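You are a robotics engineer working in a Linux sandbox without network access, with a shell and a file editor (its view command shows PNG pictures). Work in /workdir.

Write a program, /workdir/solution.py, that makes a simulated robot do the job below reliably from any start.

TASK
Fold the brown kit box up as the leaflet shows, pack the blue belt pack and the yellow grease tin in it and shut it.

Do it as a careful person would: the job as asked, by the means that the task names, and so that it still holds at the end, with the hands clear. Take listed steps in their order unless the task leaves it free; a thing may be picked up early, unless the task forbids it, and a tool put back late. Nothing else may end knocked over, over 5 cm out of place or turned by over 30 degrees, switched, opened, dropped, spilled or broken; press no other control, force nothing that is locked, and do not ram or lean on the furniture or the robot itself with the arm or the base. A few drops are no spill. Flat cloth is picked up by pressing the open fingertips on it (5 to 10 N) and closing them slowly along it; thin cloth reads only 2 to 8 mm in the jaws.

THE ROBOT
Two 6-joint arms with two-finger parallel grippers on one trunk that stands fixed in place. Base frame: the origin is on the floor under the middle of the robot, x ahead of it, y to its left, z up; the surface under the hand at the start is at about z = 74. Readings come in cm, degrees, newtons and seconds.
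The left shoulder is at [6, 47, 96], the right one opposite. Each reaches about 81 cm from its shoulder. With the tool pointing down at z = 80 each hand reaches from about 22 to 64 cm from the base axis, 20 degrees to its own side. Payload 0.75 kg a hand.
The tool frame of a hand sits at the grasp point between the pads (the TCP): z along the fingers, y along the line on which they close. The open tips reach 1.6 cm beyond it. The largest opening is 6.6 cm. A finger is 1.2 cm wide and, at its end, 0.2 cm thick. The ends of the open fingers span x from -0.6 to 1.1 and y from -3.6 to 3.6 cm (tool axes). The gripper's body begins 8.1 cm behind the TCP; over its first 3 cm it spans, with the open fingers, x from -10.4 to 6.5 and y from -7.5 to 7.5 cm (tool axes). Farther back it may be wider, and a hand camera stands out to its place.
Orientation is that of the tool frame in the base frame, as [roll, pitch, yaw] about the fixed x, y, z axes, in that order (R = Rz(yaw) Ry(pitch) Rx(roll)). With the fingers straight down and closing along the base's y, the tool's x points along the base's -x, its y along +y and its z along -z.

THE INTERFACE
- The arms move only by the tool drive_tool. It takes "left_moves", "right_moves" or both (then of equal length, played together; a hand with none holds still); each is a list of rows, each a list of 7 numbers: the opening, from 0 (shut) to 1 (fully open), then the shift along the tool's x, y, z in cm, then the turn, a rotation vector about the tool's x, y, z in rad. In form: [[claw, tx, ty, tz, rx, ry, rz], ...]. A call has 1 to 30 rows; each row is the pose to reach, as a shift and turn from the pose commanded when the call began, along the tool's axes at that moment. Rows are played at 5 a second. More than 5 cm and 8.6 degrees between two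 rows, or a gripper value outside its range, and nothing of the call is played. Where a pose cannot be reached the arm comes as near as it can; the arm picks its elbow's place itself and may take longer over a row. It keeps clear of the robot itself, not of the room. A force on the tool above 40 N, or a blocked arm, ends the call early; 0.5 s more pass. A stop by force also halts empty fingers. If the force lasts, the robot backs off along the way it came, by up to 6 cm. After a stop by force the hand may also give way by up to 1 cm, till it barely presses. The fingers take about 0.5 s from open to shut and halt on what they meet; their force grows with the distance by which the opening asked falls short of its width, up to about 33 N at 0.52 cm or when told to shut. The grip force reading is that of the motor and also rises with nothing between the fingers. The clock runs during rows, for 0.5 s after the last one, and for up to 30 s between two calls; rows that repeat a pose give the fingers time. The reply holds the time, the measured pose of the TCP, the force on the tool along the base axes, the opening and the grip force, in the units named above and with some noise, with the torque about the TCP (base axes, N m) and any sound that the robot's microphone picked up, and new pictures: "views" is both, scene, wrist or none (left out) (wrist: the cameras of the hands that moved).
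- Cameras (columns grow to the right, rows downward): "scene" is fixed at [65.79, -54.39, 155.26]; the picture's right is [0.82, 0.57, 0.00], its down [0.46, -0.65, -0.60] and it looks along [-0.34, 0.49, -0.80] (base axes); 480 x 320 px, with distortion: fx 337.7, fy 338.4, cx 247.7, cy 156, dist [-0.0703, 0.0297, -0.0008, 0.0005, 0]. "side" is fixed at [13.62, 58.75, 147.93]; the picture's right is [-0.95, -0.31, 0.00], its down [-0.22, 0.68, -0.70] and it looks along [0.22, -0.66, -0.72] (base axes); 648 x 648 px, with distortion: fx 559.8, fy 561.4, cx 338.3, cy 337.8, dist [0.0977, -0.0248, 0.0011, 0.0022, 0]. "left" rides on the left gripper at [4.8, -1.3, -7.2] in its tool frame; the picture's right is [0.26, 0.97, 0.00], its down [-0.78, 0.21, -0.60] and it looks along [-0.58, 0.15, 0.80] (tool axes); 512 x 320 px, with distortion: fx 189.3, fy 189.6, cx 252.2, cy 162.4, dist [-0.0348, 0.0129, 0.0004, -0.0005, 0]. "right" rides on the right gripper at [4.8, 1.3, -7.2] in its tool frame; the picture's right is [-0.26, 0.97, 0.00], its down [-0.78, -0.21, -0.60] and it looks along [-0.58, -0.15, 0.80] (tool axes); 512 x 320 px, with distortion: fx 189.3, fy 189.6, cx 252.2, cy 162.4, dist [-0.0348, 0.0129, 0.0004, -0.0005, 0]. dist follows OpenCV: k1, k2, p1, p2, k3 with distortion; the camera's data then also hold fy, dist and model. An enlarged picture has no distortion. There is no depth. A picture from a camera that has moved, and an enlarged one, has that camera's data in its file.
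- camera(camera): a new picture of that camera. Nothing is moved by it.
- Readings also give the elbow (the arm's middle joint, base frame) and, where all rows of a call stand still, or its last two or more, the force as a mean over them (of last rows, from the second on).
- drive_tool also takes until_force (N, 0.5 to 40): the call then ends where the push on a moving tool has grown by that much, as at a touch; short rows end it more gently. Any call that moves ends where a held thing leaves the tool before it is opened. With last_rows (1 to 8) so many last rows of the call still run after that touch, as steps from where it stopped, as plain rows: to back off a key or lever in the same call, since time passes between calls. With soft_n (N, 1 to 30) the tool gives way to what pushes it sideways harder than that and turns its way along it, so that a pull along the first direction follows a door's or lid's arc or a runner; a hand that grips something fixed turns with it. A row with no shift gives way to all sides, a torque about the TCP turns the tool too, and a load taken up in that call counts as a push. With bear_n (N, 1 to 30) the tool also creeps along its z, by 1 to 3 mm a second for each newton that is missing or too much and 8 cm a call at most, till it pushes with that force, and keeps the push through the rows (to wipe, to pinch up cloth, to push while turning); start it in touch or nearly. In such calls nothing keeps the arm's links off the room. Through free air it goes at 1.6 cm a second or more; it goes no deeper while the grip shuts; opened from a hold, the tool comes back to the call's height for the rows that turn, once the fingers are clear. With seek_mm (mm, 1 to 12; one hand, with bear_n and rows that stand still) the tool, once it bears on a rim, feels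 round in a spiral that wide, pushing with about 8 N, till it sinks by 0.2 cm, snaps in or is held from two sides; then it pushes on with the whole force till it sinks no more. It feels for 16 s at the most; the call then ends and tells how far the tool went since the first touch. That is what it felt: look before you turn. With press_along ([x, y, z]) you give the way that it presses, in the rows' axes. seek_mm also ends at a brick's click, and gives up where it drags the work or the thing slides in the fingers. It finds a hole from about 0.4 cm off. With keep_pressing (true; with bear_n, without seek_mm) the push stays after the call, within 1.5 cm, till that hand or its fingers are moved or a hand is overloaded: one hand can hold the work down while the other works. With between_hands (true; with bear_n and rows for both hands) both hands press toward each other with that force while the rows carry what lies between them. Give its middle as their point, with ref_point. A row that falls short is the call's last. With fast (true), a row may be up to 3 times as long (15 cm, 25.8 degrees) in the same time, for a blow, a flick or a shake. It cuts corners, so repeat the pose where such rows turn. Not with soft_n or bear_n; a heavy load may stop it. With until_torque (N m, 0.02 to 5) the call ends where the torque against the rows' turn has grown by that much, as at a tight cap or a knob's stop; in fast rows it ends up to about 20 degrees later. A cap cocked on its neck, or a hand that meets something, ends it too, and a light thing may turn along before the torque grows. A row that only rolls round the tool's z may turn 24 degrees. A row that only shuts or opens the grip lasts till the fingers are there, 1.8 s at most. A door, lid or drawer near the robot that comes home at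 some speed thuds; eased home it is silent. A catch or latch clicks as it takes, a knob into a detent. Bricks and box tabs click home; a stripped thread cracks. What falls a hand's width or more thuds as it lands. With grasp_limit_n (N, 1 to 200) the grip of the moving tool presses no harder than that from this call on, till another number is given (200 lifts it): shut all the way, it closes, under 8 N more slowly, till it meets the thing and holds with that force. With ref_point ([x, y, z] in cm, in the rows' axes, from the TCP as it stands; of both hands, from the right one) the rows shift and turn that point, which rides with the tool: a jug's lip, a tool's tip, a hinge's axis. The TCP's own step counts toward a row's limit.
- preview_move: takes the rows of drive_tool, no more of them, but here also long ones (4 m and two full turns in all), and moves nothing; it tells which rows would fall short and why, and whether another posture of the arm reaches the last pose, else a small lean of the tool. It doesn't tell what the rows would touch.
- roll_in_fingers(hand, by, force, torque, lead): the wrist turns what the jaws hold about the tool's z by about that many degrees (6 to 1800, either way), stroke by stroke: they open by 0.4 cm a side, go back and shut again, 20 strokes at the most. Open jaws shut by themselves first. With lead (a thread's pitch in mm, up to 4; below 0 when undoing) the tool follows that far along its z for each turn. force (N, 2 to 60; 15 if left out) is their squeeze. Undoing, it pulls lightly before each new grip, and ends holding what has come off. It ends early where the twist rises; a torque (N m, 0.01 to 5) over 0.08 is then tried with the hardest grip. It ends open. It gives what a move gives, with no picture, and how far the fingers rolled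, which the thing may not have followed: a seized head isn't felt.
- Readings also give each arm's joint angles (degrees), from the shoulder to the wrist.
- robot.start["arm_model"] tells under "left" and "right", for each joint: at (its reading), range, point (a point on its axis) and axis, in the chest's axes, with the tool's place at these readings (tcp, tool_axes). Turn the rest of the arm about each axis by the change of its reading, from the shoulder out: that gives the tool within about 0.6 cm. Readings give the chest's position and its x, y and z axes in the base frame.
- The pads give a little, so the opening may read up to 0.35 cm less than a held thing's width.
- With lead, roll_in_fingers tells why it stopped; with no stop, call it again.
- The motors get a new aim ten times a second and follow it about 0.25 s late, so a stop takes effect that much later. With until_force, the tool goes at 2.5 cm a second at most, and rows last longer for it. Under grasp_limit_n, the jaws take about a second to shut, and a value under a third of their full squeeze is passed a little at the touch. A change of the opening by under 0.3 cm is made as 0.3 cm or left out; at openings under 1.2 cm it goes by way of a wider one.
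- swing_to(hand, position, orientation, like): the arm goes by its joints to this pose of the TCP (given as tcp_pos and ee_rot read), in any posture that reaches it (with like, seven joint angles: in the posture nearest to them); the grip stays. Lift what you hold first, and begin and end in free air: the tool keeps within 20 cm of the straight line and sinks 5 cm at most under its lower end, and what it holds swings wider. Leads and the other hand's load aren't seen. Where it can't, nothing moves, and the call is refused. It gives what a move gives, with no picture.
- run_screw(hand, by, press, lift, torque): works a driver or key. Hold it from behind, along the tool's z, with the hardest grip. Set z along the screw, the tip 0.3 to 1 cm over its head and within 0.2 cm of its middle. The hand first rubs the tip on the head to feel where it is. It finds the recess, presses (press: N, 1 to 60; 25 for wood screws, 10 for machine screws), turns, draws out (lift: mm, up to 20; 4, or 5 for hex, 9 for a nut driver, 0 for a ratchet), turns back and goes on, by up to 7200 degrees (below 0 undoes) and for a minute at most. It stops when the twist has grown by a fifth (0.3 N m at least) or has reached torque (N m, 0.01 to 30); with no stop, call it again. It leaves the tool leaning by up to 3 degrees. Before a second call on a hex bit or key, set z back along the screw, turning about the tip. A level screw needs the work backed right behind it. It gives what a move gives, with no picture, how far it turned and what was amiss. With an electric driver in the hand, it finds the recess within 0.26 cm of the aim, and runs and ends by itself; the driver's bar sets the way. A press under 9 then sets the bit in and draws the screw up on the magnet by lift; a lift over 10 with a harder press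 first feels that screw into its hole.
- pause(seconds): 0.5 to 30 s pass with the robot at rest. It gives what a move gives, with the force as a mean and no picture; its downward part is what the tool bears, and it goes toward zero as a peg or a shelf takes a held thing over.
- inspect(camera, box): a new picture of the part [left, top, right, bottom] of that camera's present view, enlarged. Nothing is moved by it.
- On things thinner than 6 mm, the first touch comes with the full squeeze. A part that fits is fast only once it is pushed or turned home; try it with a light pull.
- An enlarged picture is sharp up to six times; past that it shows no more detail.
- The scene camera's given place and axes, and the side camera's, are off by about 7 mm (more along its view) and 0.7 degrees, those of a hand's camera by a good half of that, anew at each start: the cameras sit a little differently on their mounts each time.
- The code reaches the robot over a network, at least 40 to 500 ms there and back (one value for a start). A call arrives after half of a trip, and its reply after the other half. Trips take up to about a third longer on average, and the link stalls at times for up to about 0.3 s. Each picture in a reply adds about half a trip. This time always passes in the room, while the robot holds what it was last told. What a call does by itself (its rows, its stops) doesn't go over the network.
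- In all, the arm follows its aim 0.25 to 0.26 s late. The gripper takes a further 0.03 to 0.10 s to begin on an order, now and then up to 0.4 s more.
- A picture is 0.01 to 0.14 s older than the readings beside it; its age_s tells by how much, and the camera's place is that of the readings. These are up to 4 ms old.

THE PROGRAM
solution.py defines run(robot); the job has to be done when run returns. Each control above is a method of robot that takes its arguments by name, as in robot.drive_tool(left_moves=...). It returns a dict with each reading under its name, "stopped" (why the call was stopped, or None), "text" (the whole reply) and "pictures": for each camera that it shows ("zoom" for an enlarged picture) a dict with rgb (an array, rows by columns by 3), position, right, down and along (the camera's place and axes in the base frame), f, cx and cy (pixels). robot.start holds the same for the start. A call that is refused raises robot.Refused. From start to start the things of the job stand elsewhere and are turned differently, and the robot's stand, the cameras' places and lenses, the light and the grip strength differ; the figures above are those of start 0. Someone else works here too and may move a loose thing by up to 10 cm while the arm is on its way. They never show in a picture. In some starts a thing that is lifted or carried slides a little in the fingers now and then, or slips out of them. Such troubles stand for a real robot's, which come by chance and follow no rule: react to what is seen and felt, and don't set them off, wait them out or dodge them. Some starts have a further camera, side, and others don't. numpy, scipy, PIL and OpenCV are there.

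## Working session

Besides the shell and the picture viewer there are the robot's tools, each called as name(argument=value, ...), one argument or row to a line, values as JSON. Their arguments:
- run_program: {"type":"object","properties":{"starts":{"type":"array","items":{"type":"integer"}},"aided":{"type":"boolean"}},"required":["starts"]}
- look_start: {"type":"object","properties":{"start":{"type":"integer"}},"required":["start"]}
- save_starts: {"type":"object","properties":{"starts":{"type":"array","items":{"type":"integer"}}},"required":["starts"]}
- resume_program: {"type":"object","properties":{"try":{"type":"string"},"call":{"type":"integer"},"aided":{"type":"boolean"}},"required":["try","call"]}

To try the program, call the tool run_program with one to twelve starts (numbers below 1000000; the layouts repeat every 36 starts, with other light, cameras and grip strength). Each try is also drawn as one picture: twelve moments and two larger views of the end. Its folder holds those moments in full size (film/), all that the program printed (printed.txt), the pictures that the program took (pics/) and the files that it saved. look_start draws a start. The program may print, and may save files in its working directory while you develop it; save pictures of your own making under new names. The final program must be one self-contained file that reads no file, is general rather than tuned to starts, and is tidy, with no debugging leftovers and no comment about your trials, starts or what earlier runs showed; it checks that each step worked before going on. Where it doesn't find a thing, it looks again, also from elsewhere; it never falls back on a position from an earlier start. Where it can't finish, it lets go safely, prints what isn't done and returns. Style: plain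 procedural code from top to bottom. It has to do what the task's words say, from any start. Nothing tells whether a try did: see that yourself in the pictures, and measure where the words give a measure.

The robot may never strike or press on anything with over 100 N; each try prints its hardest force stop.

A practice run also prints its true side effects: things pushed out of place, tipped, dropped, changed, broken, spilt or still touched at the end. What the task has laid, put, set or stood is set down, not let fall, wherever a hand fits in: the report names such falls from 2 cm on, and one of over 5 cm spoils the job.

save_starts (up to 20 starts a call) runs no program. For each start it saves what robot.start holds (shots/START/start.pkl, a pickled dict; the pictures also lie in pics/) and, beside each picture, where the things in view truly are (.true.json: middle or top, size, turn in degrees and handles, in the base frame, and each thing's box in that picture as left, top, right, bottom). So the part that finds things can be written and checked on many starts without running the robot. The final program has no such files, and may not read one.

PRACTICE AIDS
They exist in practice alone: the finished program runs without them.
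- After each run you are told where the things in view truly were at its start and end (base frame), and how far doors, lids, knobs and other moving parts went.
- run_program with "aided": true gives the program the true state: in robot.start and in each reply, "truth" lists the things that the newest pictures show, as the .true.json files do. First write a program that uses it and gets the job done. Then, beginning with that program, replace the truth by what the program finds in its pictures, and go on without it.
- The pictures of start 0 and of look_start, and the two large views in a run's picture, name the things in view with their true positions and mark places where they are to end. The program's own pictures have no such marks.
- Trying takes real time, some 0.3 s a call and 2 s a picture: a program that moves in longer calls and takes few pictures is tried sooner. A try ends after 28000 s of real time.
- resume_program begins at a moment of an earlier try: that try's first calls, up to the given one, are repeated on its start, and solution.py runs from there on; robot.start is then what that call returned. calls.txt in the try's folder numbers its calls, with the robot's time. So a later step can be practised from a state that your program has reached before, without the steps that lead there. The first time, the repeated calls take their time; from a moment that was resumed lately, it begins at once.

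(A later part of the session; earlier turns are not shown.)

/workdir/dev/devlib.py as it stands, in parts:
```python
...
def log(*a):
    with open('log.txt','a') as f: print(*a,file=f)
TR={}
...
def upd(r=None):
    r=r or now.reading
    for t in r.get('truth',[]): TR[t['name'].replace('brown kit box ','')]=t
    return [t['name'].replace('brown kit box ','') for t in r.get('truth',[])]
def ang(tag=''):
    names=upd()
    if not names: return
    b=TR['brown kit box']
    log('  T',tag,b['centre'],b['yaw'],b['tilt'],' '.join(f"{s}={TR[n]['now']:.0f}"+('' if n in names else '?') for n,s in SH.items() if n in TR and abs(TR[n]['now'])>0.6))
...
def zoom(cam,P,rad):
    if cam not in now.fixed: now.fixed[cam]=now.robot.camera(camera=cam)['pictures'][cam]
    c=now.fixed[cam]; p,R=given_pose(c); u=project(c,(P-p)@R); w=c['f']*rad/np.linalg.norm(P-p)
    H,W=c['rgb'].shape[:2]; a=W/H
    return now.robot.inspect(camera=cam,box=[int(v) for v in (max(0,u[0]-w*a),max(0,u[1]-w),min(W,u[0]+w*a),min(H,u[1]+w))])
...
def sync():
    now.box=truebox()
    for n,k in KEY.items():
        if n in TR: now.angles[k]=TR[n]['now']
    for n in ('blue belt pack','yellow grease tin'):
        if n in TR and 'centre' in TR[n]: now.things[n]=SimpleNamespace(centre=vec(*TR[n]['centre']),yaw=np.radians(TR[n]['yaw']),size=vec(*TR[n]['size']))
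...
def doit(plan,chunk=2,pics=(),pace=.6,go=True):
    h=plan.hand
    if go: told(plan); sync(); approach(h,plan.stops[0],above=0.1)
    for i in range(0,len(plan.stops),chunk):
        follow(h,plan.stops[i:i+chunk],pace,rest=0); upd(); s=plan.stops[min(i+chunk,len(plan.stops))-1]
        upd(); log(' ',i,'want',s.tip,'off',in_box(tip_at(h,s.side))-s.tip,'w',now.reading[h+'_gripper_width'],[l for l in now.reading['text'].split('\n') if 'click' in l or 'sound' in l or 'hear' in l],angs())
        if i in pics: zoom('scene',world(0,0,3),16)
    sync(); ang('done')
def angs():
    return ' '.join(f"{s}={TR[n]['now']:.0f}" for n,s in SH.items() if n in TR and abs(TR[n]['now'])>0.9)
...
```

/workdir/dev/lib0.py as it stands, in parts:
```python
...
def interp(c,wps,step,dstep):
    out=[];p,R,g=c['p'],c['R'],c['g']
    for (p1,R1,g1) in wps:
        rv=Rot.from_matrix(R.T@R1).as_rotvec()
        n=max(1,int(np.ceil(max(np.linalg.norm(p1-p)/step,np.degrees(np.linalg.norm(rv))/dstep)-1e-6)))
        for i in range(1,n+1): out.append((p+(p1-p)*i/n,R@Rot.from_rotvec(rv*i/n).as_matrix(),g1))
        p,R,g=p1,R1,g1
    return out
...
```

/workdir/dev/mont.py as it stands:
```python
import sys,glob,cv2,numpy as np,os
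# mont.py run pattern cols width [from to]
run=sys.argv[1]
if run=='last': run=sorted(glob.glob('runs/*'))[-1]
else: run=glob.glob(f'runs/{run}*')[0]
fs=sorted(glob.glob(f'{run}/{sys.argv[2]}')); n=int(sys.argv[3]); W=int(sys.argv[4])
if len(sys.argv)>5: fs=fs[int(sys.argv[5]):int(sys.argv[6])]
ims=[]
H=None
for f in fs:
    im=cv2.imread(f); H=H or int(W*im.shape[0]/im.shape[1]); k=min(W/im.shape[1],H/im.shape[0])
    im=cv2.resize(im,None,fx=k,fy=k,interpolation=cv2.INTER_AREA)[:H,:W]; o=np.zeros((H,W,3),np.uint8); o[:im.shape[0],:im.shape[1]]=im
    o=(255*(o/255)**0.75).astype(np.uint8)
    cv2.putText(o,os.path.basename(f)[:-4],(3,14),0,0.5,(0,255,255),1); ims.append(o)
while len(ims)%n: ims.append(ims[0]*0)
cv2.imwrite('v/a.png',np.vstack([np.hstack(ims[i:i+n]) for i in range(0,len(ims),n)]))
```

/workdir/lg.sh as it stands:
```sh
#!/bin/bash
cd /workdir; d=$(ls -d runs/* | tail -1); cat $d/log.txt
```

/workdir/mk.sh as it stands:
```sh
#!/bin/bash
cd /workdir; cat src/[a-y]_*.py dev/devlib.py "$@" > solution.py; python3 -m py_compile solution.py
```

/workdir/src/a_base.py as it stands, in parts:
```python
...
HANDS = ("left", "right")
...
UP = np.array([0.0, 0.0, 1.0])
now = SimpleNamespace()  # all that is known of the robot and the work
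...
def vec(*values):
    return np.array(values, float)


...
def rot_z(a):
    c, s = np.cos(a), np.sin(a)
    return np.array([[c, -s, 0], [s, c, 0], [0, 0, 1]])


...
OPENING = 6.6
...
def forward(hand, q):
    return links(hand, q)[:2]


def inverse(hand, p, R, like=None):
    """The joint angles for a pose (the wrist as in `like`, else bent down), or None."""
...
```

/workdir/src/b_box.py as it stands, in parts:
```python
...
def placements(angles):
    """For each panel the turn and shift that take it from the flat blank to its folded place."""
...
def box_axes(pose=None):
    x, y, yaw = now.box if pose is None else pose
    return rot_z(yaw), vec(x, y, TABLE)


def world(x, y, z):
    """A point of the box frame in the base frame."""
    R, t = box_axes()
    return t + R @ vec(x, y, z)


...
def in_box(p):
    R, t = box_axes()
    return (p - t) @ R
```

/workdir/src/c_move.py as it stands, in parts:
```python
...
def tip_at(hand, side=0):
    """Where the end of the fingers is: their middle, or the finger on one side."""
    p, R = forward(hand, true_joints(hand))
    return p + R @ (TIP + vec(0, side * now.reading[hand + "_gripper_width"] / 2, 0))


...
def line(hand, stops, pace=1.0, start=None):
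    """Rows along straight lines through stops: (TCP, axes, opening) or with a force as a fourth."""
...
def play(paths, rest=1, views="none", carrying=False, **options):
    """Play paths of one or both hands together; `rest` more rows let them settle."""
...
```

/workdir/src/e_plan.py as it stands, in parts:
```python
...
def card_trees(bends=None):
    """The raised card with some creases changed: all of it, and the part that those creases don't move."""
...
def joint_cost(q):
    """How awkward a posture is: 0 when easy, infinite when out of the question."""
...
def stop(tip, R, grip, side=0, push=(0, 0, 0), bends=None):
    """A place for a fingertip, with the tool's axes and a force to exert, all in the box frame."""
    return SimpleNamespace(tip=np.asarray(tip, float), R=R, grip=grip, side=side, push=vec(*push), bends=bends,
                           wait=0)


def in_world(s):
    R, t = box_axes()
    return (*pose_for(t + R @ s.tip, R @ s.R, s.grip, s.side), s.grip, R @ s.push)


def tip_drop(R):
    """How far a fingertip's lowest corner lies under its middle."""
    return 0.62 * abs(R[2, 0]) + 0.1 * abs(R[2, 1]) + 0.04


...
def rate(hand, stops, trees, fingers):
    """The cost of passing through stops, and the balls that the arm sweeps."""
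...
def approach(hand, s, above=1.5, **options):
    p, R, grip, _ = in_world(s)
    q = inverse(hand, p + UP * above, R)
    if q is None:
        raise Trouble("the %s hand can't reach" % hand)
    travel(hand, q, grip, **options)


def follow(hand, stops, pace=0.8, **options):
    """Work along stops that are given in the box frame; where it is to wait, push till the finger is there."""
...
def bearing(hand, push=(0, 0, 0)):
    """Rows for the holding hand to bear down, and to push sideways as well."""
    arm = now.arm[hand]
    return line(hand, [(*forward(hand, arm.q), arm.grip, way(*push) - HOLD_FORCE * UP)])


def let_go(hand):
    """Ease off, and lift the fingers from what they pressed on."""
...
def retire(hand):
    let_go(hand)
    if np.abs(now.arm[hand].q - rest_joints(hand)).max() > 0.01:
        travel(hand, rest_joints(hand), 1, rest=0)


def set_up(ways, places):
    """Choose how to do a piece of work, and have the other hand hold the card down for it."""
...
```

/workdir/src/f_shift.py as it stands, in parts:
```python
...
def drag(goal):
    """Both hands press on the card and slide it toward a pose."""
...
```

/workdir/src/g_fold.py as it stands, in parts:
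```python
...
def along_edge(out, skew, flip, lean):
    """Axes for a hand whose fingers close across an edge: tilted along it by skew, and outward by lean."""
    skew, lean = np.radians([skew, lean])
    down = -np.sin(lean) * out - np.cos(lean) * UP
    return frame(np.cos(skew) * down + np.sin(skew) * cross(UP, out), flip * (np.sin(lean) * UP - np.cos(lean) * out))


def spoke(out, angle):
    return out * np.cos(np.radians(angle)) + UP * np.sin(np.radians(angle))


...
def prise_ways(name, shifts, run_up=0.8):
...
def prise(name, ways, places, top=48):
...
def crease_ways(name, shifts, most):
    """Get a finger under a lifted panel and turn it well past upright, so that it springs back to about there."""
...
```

resume_program(
  try="031_start25",
  call=160,
  aided=true,
)

```text
start 25: the program ran to its end; ended at 417 s after 28 calls; force stops 0; side effects: none; picture: runs/035_start25/film.png
truly, at the start (base frame, cm): brown kit box middle [39.1, 0.1, 74.1], turned 5.0 degrees; blue belt pack middle [40.2, -23.3, 75.0], turned -13.0 degrees; brown kit box inside top [39.1, 0.2, 74.3], turned 5.0 degrees; yellow grease tin middle [42.7, -32.7, 75.0], turned 32.0 degrees; brown kit box back wall middle [38.2, 10.3, 74.1], turned to -0.0 degrees (shut 90.0, open 0.0); brown kit box left side middle [27.4, -1.0, 74.1], turned to 0.0 degrees (shut 90.0, open 0.0); brown kit box left back ear middle [26.4, 9.2, 74.1], turned to 0.0 degrees (shut 90.0, open 0.0); brown kit box front wall middle [40.1, -10.2, 74.1], turned to -0.0 degrees (shut 90.0, open 0.0); brown kit box lid middle [37.3, 20.1, 74.1], turned to 0.0 degrees (shut 90.0, open 0.0); brown kit box right side middle [50.9, 1.2, 74.1], turned to 0.0 degrees (shut 90.0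, open 0.0); brown kit box right back ear middle [49.9, 11.4, 74.1], turned to 0.0 degrees (shut 90.0, open 0.0); brown kit box left front ear middle [28.3, -11.2, 74.1], turned to -0.0 degrees (shut 90.0, open 0.0); brown kit box left lid wing middle [26.5, 19.4, 74.1], turned to 0.0 degrees (shut 90.0, open 0.0); brown kit box wall top middle [40.4, -13.2, 74.1], turned to -0.0 degrees (shut 90.0, open 0.0); brown kit box inner wall middle [40.6, -16.1, 74.1], turned to -0.0 degrees (shut 90.0, open 0.0); brown kit box right lid wing middle [47.9, 21.4, 74.1], turned to 0.0 degrees (shut 90.0, open 0.0)
truly, at the end (base frame, cm): brown kit box middle [40.5, 1.1, 74.1], turned 4.0 degrees; blue belt pack middle [40.2, -23.3, 75.0], turned -13.0 degrees; brown kit box inside top [40.5, 1.3, 74.3], turned 4.0 degrees; yellow grease tin middle [42.7, -32.7, 75.0], turned 32.0 degrees; brown kit box lid flap middle [38.6, 30.6, 74.2], turned to 0.2 degrees (shut 90.0, open 0.0); brown kit box left lid wing middle [28.5, 20.9, 74.2], turned to 0.1 degrees (shut 90.0, open 0.0); brown kit box lid middle [39.2, 21.2, 74.2], turned to -0.0 degrees (shut 90.0, open 0.0); brown kit box right lid wing middle [49.9, 22.3, 74.2], turned to 0.1 degrees (shut 90.0, open 0.0); brown kit box left back ear middle [33.8, 8.4, 76.8], turned to 83.9 degrees (shut 90.0, open 0.0); brown kit box back wall middle [39.9, 11.5, 74.2], turned to 0.0 degrees (shut 90.0, open 0.0); brown kit box wall top middle [41.0, -6.2, 79.5], turned to 89.8 degrees (shut 90.0, open 0.0); brown kit box left front ear middle [34.8, -6.6, 76.8], turned to 89.6 degrees (shut 90.0, open 0.0); brown kit box right back ear middle [46.3, 9.1, 76.8], turned to 84.4 degrees (shut 90.0, open 0.0); brown kit box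 front wall middle [41.0, -6.5, 76.8], turned to 89.5 degrees (shut 90.0, open 0.0); brown kit box inner wall middle [41.0, -5.8, 76.8], turned to 89.4 degrees (shut 90.0, open 0.0); brown kit box right front ear middle [47.2, -5.8, 76.8], turned to 89.6 degrees (shut 90.0, open 0.0)
truly, parts that move: brown kit box back wall turns from 90 (shut) to 0 (open) degrees: -0 at the start, -0 to 0.3 on the way, 0 at the end; brown kit box left side turns from 90 (shut) to 0 (open) degrees: 0 at the start, 0 to 89.2 on the way, 89.2 at the end; brown kit box left back ear turns from 90 (shut) to 0 (open) degrees: 0 at the start, 0 to 83.9 on the way, 83.9 at the end; brown kit box front wall turns from 90 (shut) to 0 (open) degrees: -0 at the start, -0 to 89.7 on the way, 89.5 at the end; brown kit box lid turns from 90 (shut) to 0 (open) degrees: 0 at the start, -0.3 to 0 on the way, -0 at the end; brown kit box right side turns from 90 (shut) to 0 (open) degrees: 0 at the start, 0 to 89.2 on the way, 89.2 at the end; brown kit box right back ear turns from 90 (shut) to 0 (open) degrees: 0 at the start, 0 to 84.4 on the way, 84.4 at the end; brown kit box left front ear turns from 90 (shut) to 0 (open) degrees: -0 at the start, -0 to 90 on the way, 89.6 at the end
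```

```bash
cd /workdir; ./lg.sh | cut -c1-250;  python3 dev/mont.py last 'pics/*zoom.png' 2 640
```

```text
[40.5   1.2   0.06]
want [ 0.   -5.    2.04] [0. 0. 0.] off [0.28 0.12 0.53] w 2.88 1.4 [] [None, 82.9, 65.3] [40.5, 1.2, 74.1]
want [ 0.   -5.    0.64] [ 0.  0. -2.] off [0.01 0.16 0.27] w 2.88 1.4 [] [None, 86.7, 71.1] [40.5, 1.2, 74.1]
want [ 0.   -6.3   0.64] [ 0.  0. -2.] off [0.01 0.46 0.23] w 1.76 10.0 [] [None, 76.7, 92.8] [40.5, 1.2, 74.1]
   (resumed after slip stop)
want [ 0.   -6.9   0.64] [ 0. -2. -2.] off [0.02 0.17 0.2 ] w 0.93 3.8 [] [None, 76.9, 103.4] [40.5, 1.2, 74.1]
want [ 0.   -7.3   0.64] [ 0. -2. -2.] off [0.03 0.52 0.17] w 0.83 29.0 [] [None, 78.3, 102.1] [40.5, 1.2, 74.1]
want [ 0.   -6.3   0.64] [0. 0. 0.] off [-0.07 -0.16 -0.38] w 2.18 0.2 [] [None, 78.8, 100.3] [40.5, 1.2, 74.1]
want [ 0.   -6.3   6.54] [0. 0. 0.] off [ 0.01  0.04 -0.  ] w 2.18 0.1 [] [None, 78.8, 100.3] [40.5, 1.2, 74.1]
want [ 0.   -7.    6.54] [0. 0. 0.] off [0.12 0.03 0.14] w 0.0 23.4 [] [None, 78.8, 100.3] [40.5, 1.2, 74.1]
want [ 0.   -7.    5.74] [ 0.  0. -5.] off [-0.05 -0.03 -0.09] w 0.0 23.6 ['heard: click, click'] [None, 81.1, 98.1] [40.5, 1.2, 74.1]
want [ 0.   -7.    5.74] [  0.   0. -12.] off [-0.04 -0.03 -0.09] w 0.0 23.7 [] [None, 81.2, 97.9] [40.5, 1.2, 74.1]
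want [ 0.   -7.    5.74] [  0.   0. -20.] off [-0.03 -0.04 -0.11] w 0.0 23.9 [] [None, 84.5, 94.7] [40.5, 1.2, 74.1]
want [ 0.   -7.    5.74] [  0.   0. -28.] off [ 0.   -0.03 -0.17] w 0.0 23.9 [] [None, 89.3, 89.9] [40.5, 1.2, 74.1]
want [ 0.   -7.    6.54] [0. 0. 0.] off [ 0.01  0.01 -0.  ] w 0.0 23.8 [] [None, 89.9, 89.4] [40.5, 1.1, 74.1]
```

View /workdir/v/a.png

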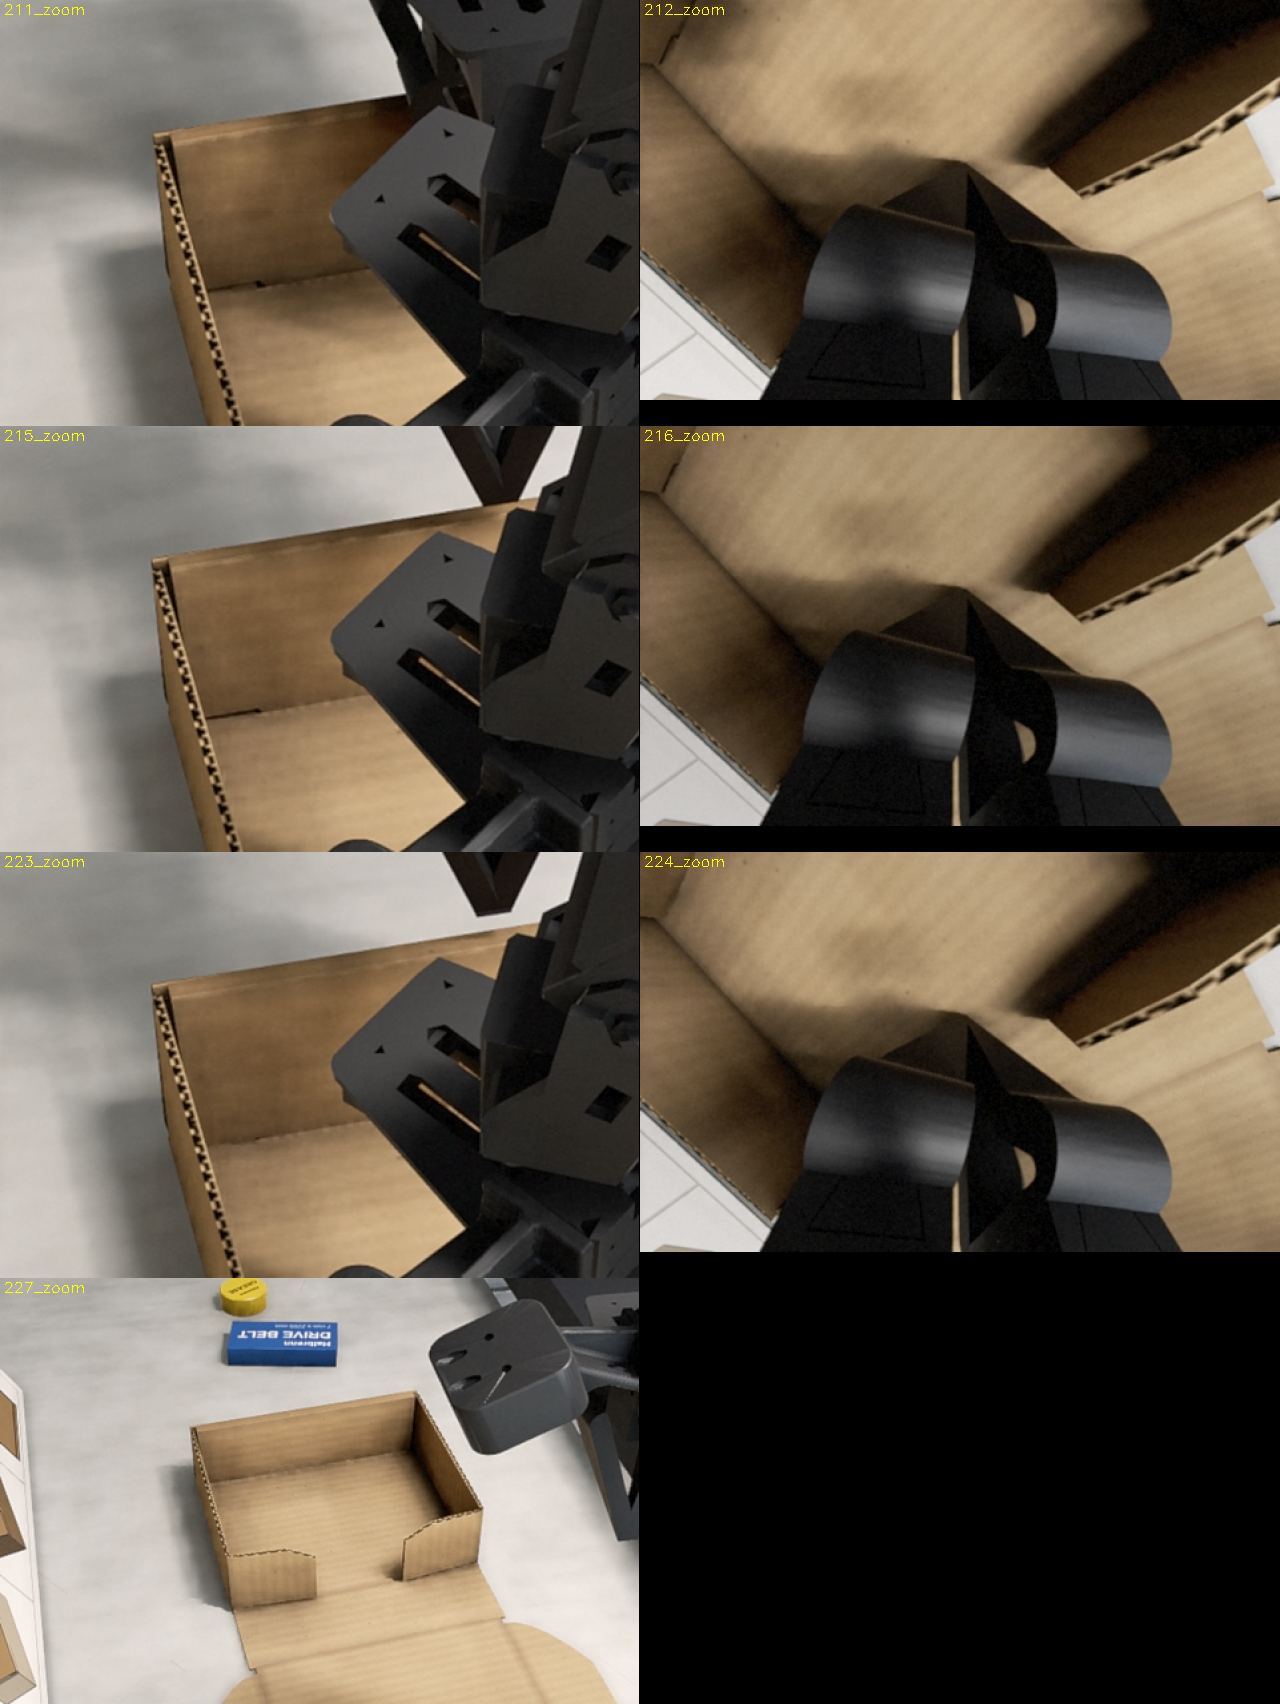

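```bash
cd /workdir; tail -2 runs/035_start25/calls.txt; python3 - <<'E'
p='src/g_fold.py'; s=open(p).read()
s+='''LID_PLACES = [(x, y, 0) for x in (-6, -4, -2, 0, 2, 4, 6) for y in (16.5, 19, 22, 25)]


'''
open(p,'w').write(s)
E
cat > dev/e23.py <<'E'
INIT={'left side':89,'right side':89,'left front ear':90,'right front ear':90,'left back ear':84,'right back ear':85,'wall top':90,'inner wall':90,'front wall':90}
def exp():
    drag(vec(41,-8,0.05)); sync(); log(now.box)
    for s in (1,-1):
        n=('wing',s); sh=[-s*d for d in (0,2,4)]
        prise(n,prise_ways(n,sh),LID_PLACES,top=60)
        doit(set_up(crease_ways(n,sh,162),LID_PLACES),chunk=20)
    log('MARK',now.reading['time'])
    P=[p for p in LID_PLACES if p[1]>18]
    prise('flap',prise_ways('flap',(0,-3,3)),P,top=60)
    doit(set_up(crease_ways('flap',(0,-3,3,-5,5),178),P),chunk=20)
    for k in HANDS: retire(k)
    log('MARK',now.reading['time'])
    zoom('scene',world(0,10,3),20)
E
./mk.sh dev/e23.py
```

```text
187 417.1 s drive_tool
188 417.2 s inspect
```

resume_program(
  try="035_start25",
  call=187,
  aided=true,
)

```text
start 25: the program ran to its end; ended at 590 s after 80 calls; force stops 0; side effects: none; picture: runs/036_start25/film.png
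truly, at the start (base frame, cm): brown kit box middle [39.1, 0.1, 74.1], turned 5.0 degrees; blue belt pack middle [40.2, -23.3, 75.0], turned -13.0 degrees; brown kit box inside top [39.1, 0.2, 74.3], turned 5.0 degrees; yellow grease tin middle [42.7, -32.7, 75.0], turned 32.0 degrees; brown kit box back wall middle [38.2, 10.3, 74.1], turned to -0.0 degrees (shut 90.0, open 0.0); brown kit box left side middle [27.4, -1.0, 74.1], turned to 0.0 degrees (shut 90.0, open 0.0); brown kit box left back ear middle [26.4, 9.2, 74.1], turned to 0.0 degrees (shut 90.0, open 0.0); brown kit box front wall middle [40.1, -10.2, 74.1], turned to -0.0 degrees (shut 90.0, open 0.0); brown kit box lid middle [37.3, 20.1, 74.1], turned to 0.0 degrees (shut 90.0, open 0.0); brown kit box right side middle [50.9, 1.2, 74.1], turned to 0.0 degrees (shut 90.0, open 0.0); brown kit box right back ear middle [49.9, 11.4, 74.1], turned to 0.0 degrees (shut 90.0, open 0.0); brown kit box left front ear middle [28.3, -11.2, 74.1], turned to -0.0 degrees (shut 90.0, open 0.0); brown kit box left lid wing middle [26.5, 19.4, 74.1], turned to 0.0 degrees (shut 90.0, open 0.0); brown kit box wall top middle [40.4, -13.2, 74.1], turned to -0.0 degrees (shut 90.0, open 0.0); brown kit box inner wall middle [40.6, -16.1, 74.1], turned to -0.0 degrees (shut 90.0, open 0.0); brown kit box right lid wing middle [47.9, 21.4, 74.1], turned to 0.0 degrees (shut 90.0, open 0.0)
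truly, at the end (base frame, cm): brown kit box middle [42.3, -6.1, 74.2], turned 6.0 degrees; blue belt pack middle [40.2, -23.3, 75.0], turned -13.0 degrees; brown kit box inside top [42.3, -5.9, 74.3], turned 6.0 degrees; yellow grease tin middle [42.7, -32.7, 75.0], turned 32.0 degrees; brown kit box lid flap middle [39.5, 20.6, 76.3], turned to 100.7 degrees (shut 90.0, open 0.0); brown kit box left front ear middle [36.8, -14.0, 76.8], turned to 89.6 degrees (shut 90.0, open 0.0); brown kit box left lid wing middle [31.5, 13.4, 76.2], turned to 89.1 degrees (shut 90.0, open 0.0); brown kit box wall top middle [43.1, -13.4, 79.5], turned to 89.7 degrees (shut 90.0, open 0.0); brown kit box front wall middle [43.1, -13.7, 76.8], turned to 89.5 degrees (shut 90.0, open 0.0); brown kit box lid middle [40.2, 13.9, 74.1], turned to 0.0 degrees (shut 90.0, open 0.0); brown kit box inner wall middle [43.0, -13.0, 76.8], turned to 89.5 degrees (shut 90.0, open 0.0); brown kit box right lid wing middle [48.7, 15.1, 76.2], turned to 93.3 degrees (shut 90.0, open 0.0); brown kit box left side middle [33.2, -7.0, 76.8], turned to 89.2 degrees (shut 90.0, open 0.0); brown kit box right front ear middle [49.3, -12.7, 76.8], turned to 89.6 degrees (shut 90.0, open 0.0); brown kit box back wall middle [41.2, 4.2, 74.2], turned to -0.0 degrees (shut 90.0, open 0.0); brown kit box left back ear middle [35.3, 0.9, 76.8], turned to 83.5 degrees (shut 90.0, open 0.0)
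truly, parts that move: brown kit box back wall turns from 90 (shut) to 0 (open) degrees: -0 at the start, -0.6 to 0.3 on the way, -0 at the end; brown kit box left side turns from 90 (shut) to 0 (open) degrees: 0 at the start, 0 to 89.2 on the way, 89.2 at the end; brown kit box left back ear turns from 90 (shut) to 0 (open) degrees: 0 at the start, 0 to 83.9 on the way, 83.5 at the end; brown kit box front wall turns from 90 (shut) to 0 (open) degrees: -0 at the start, -0 to 89.5 on the way, 89.5 at the end; brown kit box lid turns from 90 (shut) to 0 (open) degrees: 0 at the start, -0.3 to 0.4 on the way, 0 at the end; brown kit box right side turns from 90 (shut) to 0 (open) degrees: 0 at the start, 0 to 89.2 on the way, 89.2 at the end; brown kit box right back ear turns from 90 (shut) to 0 (open) degrees: 0 at the start, 0 to 84.4 on the way, 84.1 at the end; brown kit box left front ear turns from 90 (shut) to 0 (open) degrees: -0 at the start, -0 to 90 on the way, 89.6 at the end
```

```bash
cd /workdir; ./lg.sh | sed 's/LS=.*IW=[0-9]*//' | cut -c1-250;  python3 dev/mont.py last 'pics/*zoom.png' 1 640
```

```text
[40.5   1.1   0.06]
drag 1.557395249066697 [ 5.   21.    0.43] [-5.    0.    0.51]
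[41.1  -7.    0.04]
plan left cost 1.74 gap 5.3 first [14.05 20.    0.6 ] z [-0.11 -0.41 -0.91] x [-0.05  0.91 -0.4 ] hold [-6.   19.    0.67] [ 0.25  0.47 -0.85]
   prise 0 [4.47 0.07 0.03] -0.08 
   prise 16 [4.3  0.32 1.09] -0.11  RW=14
   prise 36 [3.68 0.72 2.23] -0.25  RW=30
   prise 60 [2.54 0.66 3.62] -0.13  RW=52
  T prised [41.5, -6.6, 74.2] 4.0 0  RW=22
plan left cost 1.19 gap 4.0 first [14.15 22.    0.77] z [-0.14 -0.59 -0.8 ] x [ 0.1  -0.81  0.58] hold [-6.   19.    0.67] [ 0.25  0.47 -0.85]
    wait -0.34 4.4  RW=161
    wait -0.44 3.0  RW=161
    wait -0.44 1.7  RW=161
    wait -0.42 0.4  RW=161
  0 want [ 6.78 22.    6.74] off [-0.08 -0.15  0.09] w 6.56 []  RW=93
  T done [42.0, -6.2, 74.2] 7.0 0  RW=93
plan right cost 1.45 gap 5.2 first [-14.05  22.     0.71] z [ 0.1   0.59 -0.8 ] x [ 0.07 -0.81 -0.58] hold [ 4.   22.    0.65] [-0.01 -0.69 -0.72]
   prise 0 [-4.51  0.08 -0.  ] -0.04  RW=93
   prise 16 [-4.5   0.12  0.7 ] 0.01  LW=9 RW=93
   prise 36 [-4.28  0.03  1.52] -0.01  LW=20 RW=93
   prise 60 [ 0.32 -1.59  3.1 ] -1.44  LW=11 RW=93
   prise 0 [-4.49  0.11  0.05] -0.06  LW=11 RW=93
   prise 16 [-3.84  0.26  1.73] -0.34  LW=34 RW=93
   prise 36 [-2.59 -0.08  2.82] -0.72  LW=57 RW=93
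   prise 60 [-0.81 -0.99  3.23] -1.22  LW=81 RW=93
  T prised [42.3, -6.1, 74.2] 6.0 0  LW=40 RW=93
plan right cost 1.01 gap 3.9 first [-14.15  20.     0.77] z [ 0.14  0.59 -0.8 ] x [ 0.1  -0.81 -0.58] hold [ 4.   22.    0.65] [-0.01 -0.69 -0.72]
    wait 0.1 5.7  LW=153 RW=93
    wait -0.02 5.6  LW=154 RW=93
    wait -0.04 5.5  LW=154 RW=93
    wait -0.07 5.3  LW=154 RW=93
  0 want [-6.78 20.    6.74] off [ 0.19  0.01 -0.13] w 6.59 []  LW=89 RW=93
  T done [42.3, -6.1, 74.2] 6.0 0  LW=89 RW=93
MARK 539.4
plan left cost 1.89 gap 3.4 first [ 0.   32.5   0.49] z [-0.21 -0.24 -0.95] x [-0.98  0.05  0.2 ] hold [ 0.   19.    0.52] [ 0.58  0.39 -0.72]
   prise 0 [-0.01  4.43 -0.01] -0.02  LW=89 RW=93
   prise 16 [0.11 4.3  1.02] -0.03  LW=89 RW=93 FL=13
   prise 36 [0.13 3.67 2.49] -0.01  LW=89 RW=93 FL=34
   prise 60 [0.13 2.31 3.87] 0.06  LW=89 RW=93 FL=59
  T prised [42.3, -6.2, 74.2] 6.0 0  LW=89 RW=93 FL=25
plan left cost 1.55 gap 3.6 first [ 5.   32.6   0.53] z [-0.21 -0.17 -0.96] x [-0.98  0.04  0.2 ] hold [ 0.   19.    0.52] [ 0.58  0.39 -0.72]
    wait -0.1 5.6  LW=89 RW=93 FL=172
    wait -0.1 5.3  LW=89 RW=93 FL=172
    wait -0.11 5.0  LW=89 RW=93 FL=172
    wait -0.1 4.7  LW=89 RW=93 FL=172
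  0 want [ 5.   25.37  6.42] off [ 0.05 -0.08 -0.04] w 6.59 []  LW=89 RW=93 FL=101
  T done [42.2, -6.2, 74.2] 6.0 0  LW=89 RW=93 FL=101
MARK 589.4
```

```bash
cd /workdir; tail -2 runs/036_start25/calls.txt; cat > dev/e24.py <<'E'
INIT={'left side':89,'right side':89,'left front ear':90,'right front ear':90,'left back ear':84,'right back ear':85,'wall top':90,'inner wall':90,'front wall':90,'left lid wing':89,'right lid wing':93,'lid flap':101}
def heard(): return [l for l in now.reading['text'].split('\n') if 'hear' in l]
def pack(name,target):
    th=now.things.pop(name); c=in_box(th.centre); yaw=th.yaw-now.box[2]
    trees=card_trees(); best=(np.inf,)
    rnd=th.size[0]<6
    for hand in HANDS:
      for h0 in (np.radians(np.arange(0,360,30)) if rnd else (yaw,yaw+np.pi)):
        for h1 in np.radians(np.arange(0,360,30) if rnd else (target[2],target[2]+180)):
          for skew in (0,15,-15,30,-30):
            def at(p,h,z,w):
                R=along_edge(rot_z(h)[:,1],skew,1,0)
                return stop(vec(p[0],p[1],z+tip_drop(R))+R[:,2]*(1,1,0)*0.9,R,w/OPENING,bends={})
            st=[at(c,h0,7,6.6),at(c,h0,.3,6.6),at(target,h1,7,4.8),at(target,h1,.6,5.8)]
            cost=rate(hand,st,[[trees]]*4,0)[0]+abs(skew)/60
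            if cost<best[0]: best=cost,hand,st
    cost,hand,st=best; log('pack',name,cost,hand,st[0].R[:,2])
    approach(hand,st[0],0.1); follow(hand,st[1:2],1.0)
    p,R,_,_=in_world(st[1]); play({hand:line(hand,[(p,R,0)])},rest=3); log('w',now.reading[hand+'_gripper_width'])
    for s in st: s.grip=0
    follow(hand,[st[0],st[2],st[3]],1.2,carrying=True)
    st[3].grip=st[2].grip=5.8/OPENING
    follow(hand,[st[3],st[2]],1.0); retire(hand); sync(); log(in_box(now.things[name].centre))
def lid_point(b,l,rho,out=0.15):
    A,t=placements({**now.angles,'back':b,'lid':l})['lid']
    return A@vec(0,12.96+rho,0.15-out)+t
def exp():
    pack('blue belt pack',(-3.2,0.5,90)); pack('yellow grease tin',(3.8,0.5,0))
    log('MARK',now.reading['time'])
    out=vec(0,-1,0)
    R=along_edge(out,0,1,30)
    if inverse('right',*in_world(stop((0,-7.4,5.7),R,0))[:2])[5]**2>3: R=along_edge(out,0,-1,30)
    s=stop((0,-7.4,5.6+tip_drop(R)),R,0)
    approach('right',s); follow('right',[s],.5); play({'right':bearing('right',(0,6,0))}); now.arm['right'].hold=s
    log('hold',in_box(tip_at('right')))
    out=vec(0,1,0); hand='left'
    side=min((1,-1),key=lambda k: joint_cost(inverse(hand,*in_world(stop((0,28,0),along_edge(out,12,-k,14),1,k))[:2])))
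    R=along_edge(out,0,-side,14); root=vec(0,7.65,tip_drop(R)); W=19.75
    st=[stop(root+out*(W+.8)+.3*UP,R,1,side),stop(root+out*(W+.8),R,1,side,-2.5*UP),stop(root+out*W,R,1,side,-5*out-2*UP)]
    approach(hand,st[0],1.2); follow(hand,st,.5); root=in_box(tip_at(hand,side))-W*out
    for angles in ([0],[1,2,3,5],[8,12,16],[20,25,30],[36,42,48],[54,60,66,72]):
        follow(hand,[stop(root+W*spoke(out,a),R,1,side,-np.interp(a,(8,30,60),(8,4,1.5))*spoke(out,a)+(min(a/2,1.3)-(a==0))*spoke(out,a+90)) for a in angles],.8,rest=0)
        upd(); d=in_box(tip_at(hand,side))-root; log('lift',angles[-1],d,round(np.linalg.norm(d)-W,2),angs().split('IW')[1],TR['brown kit box']['centre'],TR['brown kit box']['tilt'])
    follow(hand,[stop(root+W*spoke(out,55),R,1,side),stop(root+(W+3)*spoke(out,35),R,1,side)],1); sync(); log('MARK',now.reading['time'],angs().split('IW')[1])
    zoom('scene',world(0,8,5),18)
    R=along_edge(out,0,-side,38)
    st=[stop((0,27,9),R,0),stop((0,22,4.5),R,0)]+[stop(lid_point(b,l,8,.35),R,0,0,2*spoke(out,b+l+90)+(0,-1.5*(b==90),0)) for b,l in((25,5),(40,10),(55,10),(70,10),(82,12),(90,18),(90,30),(90,40),(90,50),(90,60),(90,70),(90,78),(90,84),(90,90))]
    for i,s in enumerate(st):
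        follow(hand,[s],1,rest=0); upd(); log(i,s.tip,in_box(tip_at(hand))-s.tip,angs().split('IW')[1],TR['brown kit box']['centre'],TR['brown kit box']['tilt'],heard())
        if i in (10,12): zoom('scene',world(0,0,5),14)
    let_go('right'); retire('right')
    for f in (6,12,20):
        follow(hand,[stop(lid_point(90,90,8,.35),R,0,0,-f*UP)]); upd(); log(f,angs().split('IW')[1],heard())
    follow(hand,[stop(lid_point(90,90,8,3),R,0)]); upd(); log(f,angs().split('IW')[1],heard())
    retire(hand); zoom('scene',world(0,0,5),14); ang('end')
    now.reading=now.robot.pause(seconds=10); ang('end')
E
./mk.sh dev/e24.py
```

```text
266 589.5 s camera
267 589.6 s inspect
```

resume_program(
  try="036_start25",
  call=265,
  aided=true,
)

```text
start 25: the program ran to its end; ended at 708 s after 56 calls; force stops 0; side effects: none; picture: runs/037_start25/film.png
truly, at the start (base frame, cm): brown kit box middle [39.1, 0.1, 74.1], turned 5.0 degrees; blue belt pack middle [40.2, -23.3, 75.0], turned -13.0 degrees; brown kit box inside top [39.1, 0.2, 74.3], turned 5.0 degrees; yellow grease tin middle [42.7, -32.7, 75.0], turned 32.0 degrees; brown kit box back wall middle [38.2, 10.3, 74.1], turned to -0.0 degrees (shut 90.0, open 0.0); brown kit box left side middle [27.4, -1.0, 74.1], turned to 0.0 degrees (shut 90.0, open 0.0); brown kit box left back ear middle [26.4, 9.2, 74.1], turned to 0.0 degrees (shut 90.0, open 0.0); brown kit box front wall middle [40.1, -10.2, 74.1], turned to -0.0 degrees (shut 90.0, open 0.0); brown kit box lid middle [37.3, 20.1, 74.1], turned to 0.0 degrees (shut 90.0, open 0.0); brown kit box right side middle [50.9, 1.2, 74.1], turned to 0.0 degrees (shut 90.0, open 0.0); brown kit box right back ear middle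 [49.9, 11.4, 74.1], turned to 0.0 degrees (shut 90.0, open 0.0); brown kit box left front ear middle [28.3, -11.2, 74.1], turned to -0.0 degrees (shut 90.0, open 0.0); brown kit box left lid wing middle [26.5, 19.4, 74.1], turned to 0.0 degrees (shut 90.0, open 0.0); brown kit box wall top middle [40.4, -13.2, 74.1], turned to -0.0 degrees (shut 90.0, open 0.0); brown kit box inner wall middle [40.6, -16.1, 74.1], turned to -0.0 degrees (shut 90.0, open 0.0); brown kit box right lid wing middle [47.9, 21.4, 74.1], turned to 0.0 degrees (shut 90.0, open 0.0)
truly, at the end (base frame, cm): brown kit box middle [42.3, -6.0, 74.1], turned 6.0 degrees; blue belt pack middle [38.9, -5.9, 75.3], turned -85.0 degrees; brown kit box inside top [42.2, -5.8, 74.3], turned 6.0 degrees; yellow grease tin middle [45.7, -5.3, 75.3], turned 122.0 degrees; brown kit box lid flap middle [39.7, 19.9, 80.1], turned to 100.9 degrees (shut 90.0, open 0.0); brown kit box left lid wing middle [31.6, 12.9, 78.8], turned to 89.1 degrees (shut 90.0, open 0.0); brown kit box left front ear middle [36.8, -13.9, 76.8], turned to 89.6 degrees (shut 90.0, open 0.0); brown kit box wall top middle [43.0, -13.3, 79.5], turned to 89.6 degrees (shut 90.0, open 0.0); brown kit box lid middle [40.3, 13.8, 76.7], turned to -2.9 degrees (shut 90.0, open 0.0); brown kit box front wall middle [43.0, -13.6, 76.8], turned to 89.5 degrees (shut 90.0, open 0.0); brown kit box inner wall middle [42.9, -12.9, 76.8], turned to 89.7 degrees (shut 90.0, open 0.0); brown kit box right lid wing middle [48.9, 14.6, 78.8], turned to 93.3 degrees (shut 90.0, open 0.0); brown kit box left side middle [33.1, -6.9, 76.8], turned to 89.2 degrees (shut 90.0, open 0.0); brown kit box right front ear middle [49.2, -12.7, 76.8],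 turned to 89.6 degrees (shut 90.0, open 0.0); brown kit box back wall middle [41.3, 4.2, 74.8], turned to 13.7 degrees (shut 90.0, open 0.0); brown kit box left back ear middle [35.3, 1.0, 76.8], turned to 84.1 degrees (shut 90.0, open 0.0)
truly, parts that move: brown kit box back wall turns from 90 (shut) to 0 (open) degrees: -0 at the start, -0.6 to 62.5 on the way, 13.7 at the end; brown kit box left side turns from 90 (shut) to 0 (open) degrees: 0 at the start, 0 to 89.3 on the way, 89.2 at the end; brown kit box left back ear turns from 90 (shut) to 0 (open) degrees: 0 at the start, 0 to 87.6 on the way, 84.1 at the end; brown kit box front wall turns from 90 (shut) to 0 (open) degrees: -0 at the start, -0 to 90.5 on the way, 89.5 at the end; brown kit box lid turns from 90 (shut) to 0 (open) degrees: 0 at the start, -3.9 to 13.9 on the way, -2.9 at the end; brown kit box right side turns from 90 (shut) to 0 (open) degrees: 0 at the start, 0 to 89.3 on the way, 89.2 at the end; brown kit box right back ear turns from 90 (shut) to 0 (open) degrees: 0 at the start, 0 to 87.6 on the way, 84.7 at the end; brown kit box left front ear turns from 90 (shut) to 0 (open) degrees: -0 at the start, -0 to 90.8 on the way, 89.6 at the end
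```

```bash
cd /workdir; ./lg.sh | cut -c1-200;  python3 dev/mont.py last 'pics/*zoom.png' 2 640
```

```text
[42.3 -6.1  0.1]
pack blue belt pack 1.534128616997104 right [-0.47  0.16 -0.87]
w 4.61
[-3.37  0.45  1.3 ]
pack yellow grease tin 0.714689260160998 right [-0.   -0.26 -0.97]
w 4.45
[3.55 0.34 1.3 ]
MARK 636.0
hold [ 0.06 -7.41  5.51]
lift 0 [ 0.02 19.63  0.01] -0.12 =90 LW=89 RW=93 FL=101 [42.3, -6.0, 74.1] 0
lift 5 [ 0.1  19.54  1.79] -0.13 =90 BW=3 LID=4 LW=89 RW=93 FL=101 [42.3, -6.1, 74.1] 0
lift 16 [ 0.16 18.76  5.68] -0.15 =90 BW=10 LID=10 LW=89 RW=93 FL=101 [42.3, -6.1, 74.1] 0
lift 30 [ 0.13 16.94  9.89] -0.13 =90 BW=20 LID=13 LW=89 RW=93 FL=101 [42.3, -6.1, 74.1] 0
lift 48 [ 0.11 13.2  14.58] -0.08 =90 BW=38 LID=14 LW=89 RW=93 FL=101 [42.3, -6.0, 74.1] 0
lift 72 [ 0.06  6.15 18.76] -0.0 =90 BW=62 LID=13 LW=89 RW=93 FL=101 [42.3, -6.0, 74.1] 0
MARK 662.4 =90 BW=15 LID=-2 LW=89 RW=93 FL=101
0 [ 0. 27.  9.] [-0.05  0.02 -0.11] =90 BW=15 LID=-2 LW=89 RW=93 FL=101 [42.3, -6.0, 74.1] 0 []
1 [ 0.  22.   4.5] [ 0.    0.09 -0.07] =90 BW=8 LID=-4 LW=89 RW=93 FL=115 [42.3, -6.0, 74.1] 0 []
2 [ 0.   19.57  6.09] [ 0.11 -0.24  0.37] =90 BW=14 LID=-3 LW=89 RW=93 FL=101 [42.3, -6.0, 74.1] 0 []
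3 [ 0.   17.13  9.47] [-0.03 -0.15  0.33] =90 BW=14 LID=-3 LW=89 RW=93 FL=101 [42.3, -6.0, 74.1] 0 []
4 [ 0.   14.39 11.6 ] [-0.09 -0.26  0.57] =90 BW=14 LID=-3 LW=89 RW=93 FL=101 [42.3, -6.0, 74.1] 0 []
5 [ 0.   11.2  12.96] [-0.17 -0.28  0.2 ] =90 BW=14 LID=-3 LW=89 RW=93 FL=101 [42.3, -6.0, 74.1] 0 []
6 [ 0.    8.18 13.41] [-0.16 -0.17  0.04] =90 BW=14 LID=-3 LW=89 RW=93 FL=101 [42.3, -6.0, 74.1] 0 []
7 [ 0.    5.51 13.18] [-0.42 -0.41  0.03] =90 BW=14 LID=-3 LW=89 RW=93 FL=101 [42.3, -6.0, 74.1] 0 []
8 [ 0.    3.95 12.56] [-0.38 -0.42 -0.01] =90 BW=14 LID=-3 LW=89 RW=93 FL=101 [42.3, -6.0, 74.1] 0 []
9 [ 0.    2.78 11.81] [-0.47 -0.35 -0.09] =90 BW=14 LID=-3 LW=89 RW=93 FL=101 [42.3, -6.0, 74.1] 0 []
10 [ 0.    1.75 10.87] [-0.33 -0.25  0.04] =90 BW=14 LID=-3 LW=89 RW=93 FL=101 [42.3, -6.0, 74.1] 0 []
11 [0.   0.9  9.76] [-0.38 -0.23  0.  ] =90 BW=14 LID=-3 LW=89 RW=93 FL=101 [42.3, -6.0, 74.1] 0 []
12 [0.   0.25 8.53] [-0.33 -0.25 -0.02] =90 BW=14 LID=-3 LW=89 RW=93 FL=101 [42.3, -6.0, 74.1] 0 []
13 [ 0.   -0.1   7.47] [-0.37 -0.11 -0.13] =90 BW=14 LID=-3 LW=89 RW=93 FL=101 [42.3, -6.0, 74.1] 0 []
14 [ 0.   -0.27  6.64] [-0.28 -0.06 -0.11] =90 BW=14 LID=-3 LW=89 RW=93 FL=101 [42.3, -6.0, 74.1] 0 []
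15 [ 0.   -0.35  5.81] [-0.25 -0.04 -0.18] =90 BW=14 LID=-3 LW=89 RW=93 FL=101 [42.3, -6.0, 74.1] 0 []
6 =90 BW=14 LID=-3 LW=89 RW=93 FL=101 []
12 =90 BW=14 LID=-3 LW=89 RW=93 FL=101 []
20 =90 BW=14 LID=-3 LW=89 RW=93 FL=101 []
20 =90 BW=14 LID=-3 LW=89 RW=93 FL=101 []
  T end [42.3, -6.0, 74.1] 6.0 0 LS=89 RS=89? LF=90 RF=90 LB=84 RB=85? FW=90 WT=90 IW=90 BW=14 LID=-3 LW=89 RW=93 FL=101
  T end [42.3, -6.0, 74.1] 6.0 0 LS=89 RS=89? LF=90 RF=90 LB=84 RB=85? FW=90 WT=90 IW=90 BW=14 LID=-3 LW=89 RW=93 FL=101
```

```bash
cd /workdir; grep -B3 -A1 " 662.4 s" runs/037_start25/calls.txt; python3 - <<'E'
s=open('dev/e24.py').read()
a=s.index("def exp():")
s=s[:a]+'''def exp():
    play({'right':bearing('right',(0,6,0))}); now.arm['right'].hold=1
    out=vec(0,1,0); hand='left'
    R=box_axes()[0].T@forward(hand,now.arm[hand].q)[1]; side=1 if R[1,1]>0 else -1
    root=vec(0,7.65,tip_drop(R)); W=19.7
    follow(hand,[stop(root+W*spoke(out,a),R,1,side,1.3*spoke(out,a+90)) for a in (76,80,84)],.8,rest=12); upd(); log(angs().split('IW')[1])
    follow(hand,[stop(root+W*spoke(out,a),R,1,side) for a in (70,56,42)]+[stop(root+W*spoke(out,42)+vec(0,1.2,0),R,1,side),stop(root+W*spoke(out,42)+vec(0,1.2,7),R,1,side)],1); sync(); log('MARK',now.reading['time'],angs().split('IW')[1])
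    zoom('scene',world(0,8,5),18)
    R=along_edge(out,0,-side,38)
    st=[stop((0,30,18),R,0),stop((0,27,9),R,0),stop((0,22,4.5),R,0)]+[stop(lid_point(b,l,8,.35),R,0,0,2*spoke(out,b+l+90)+(0,-1.5*(b==90),0)) for b,l in((25,5),(40,10),(55,10),(70,10),(82,12),(90,18),(90,30),(90,40),(90,50),(90,60),(90,70),(90,78),(90,84),(90,90))]
    for i,s in enumerate(st):
        follow(hand,[s],1,rest=0); upd(); log(i,s.tip,in_box(tip_at(hand))-s.tip,angs().split('IW')[1],TR['brown kit box']['centre'],TR['brown kit box']['tilt'],heard())
        if i in (11,13): zoom('scene',world(0,0,5),14)
    let_go('right'); retire('right')
    for f in (6,12,20):
        follow(hand,[stop(lid_point(90,90,8,.35),R,0,0,-f*UP)]); upd(); log(f,angs().split('IW')[1],heard())
    follow(hand,[stop(lid_point(90,90,8,3),R,0)]); upd(); log(f,angs().split('IW')[1],heard())
    retire(hand); zoom('scene',world(0,0,5),14); ang('end')
    now.reading=now.robot.pause(seconds=10); ang('end')
'''
open('dev/e25.py','w').write(s)
E
./mk.sh dev/e25.py
```

```text
289 653.5 s drive_tool
290 655.8 s drive_tool
291 658.8 s drive_tool
292 662.4 s drive_tool
293 662.4 s camera
294 662.6 s inspect
```

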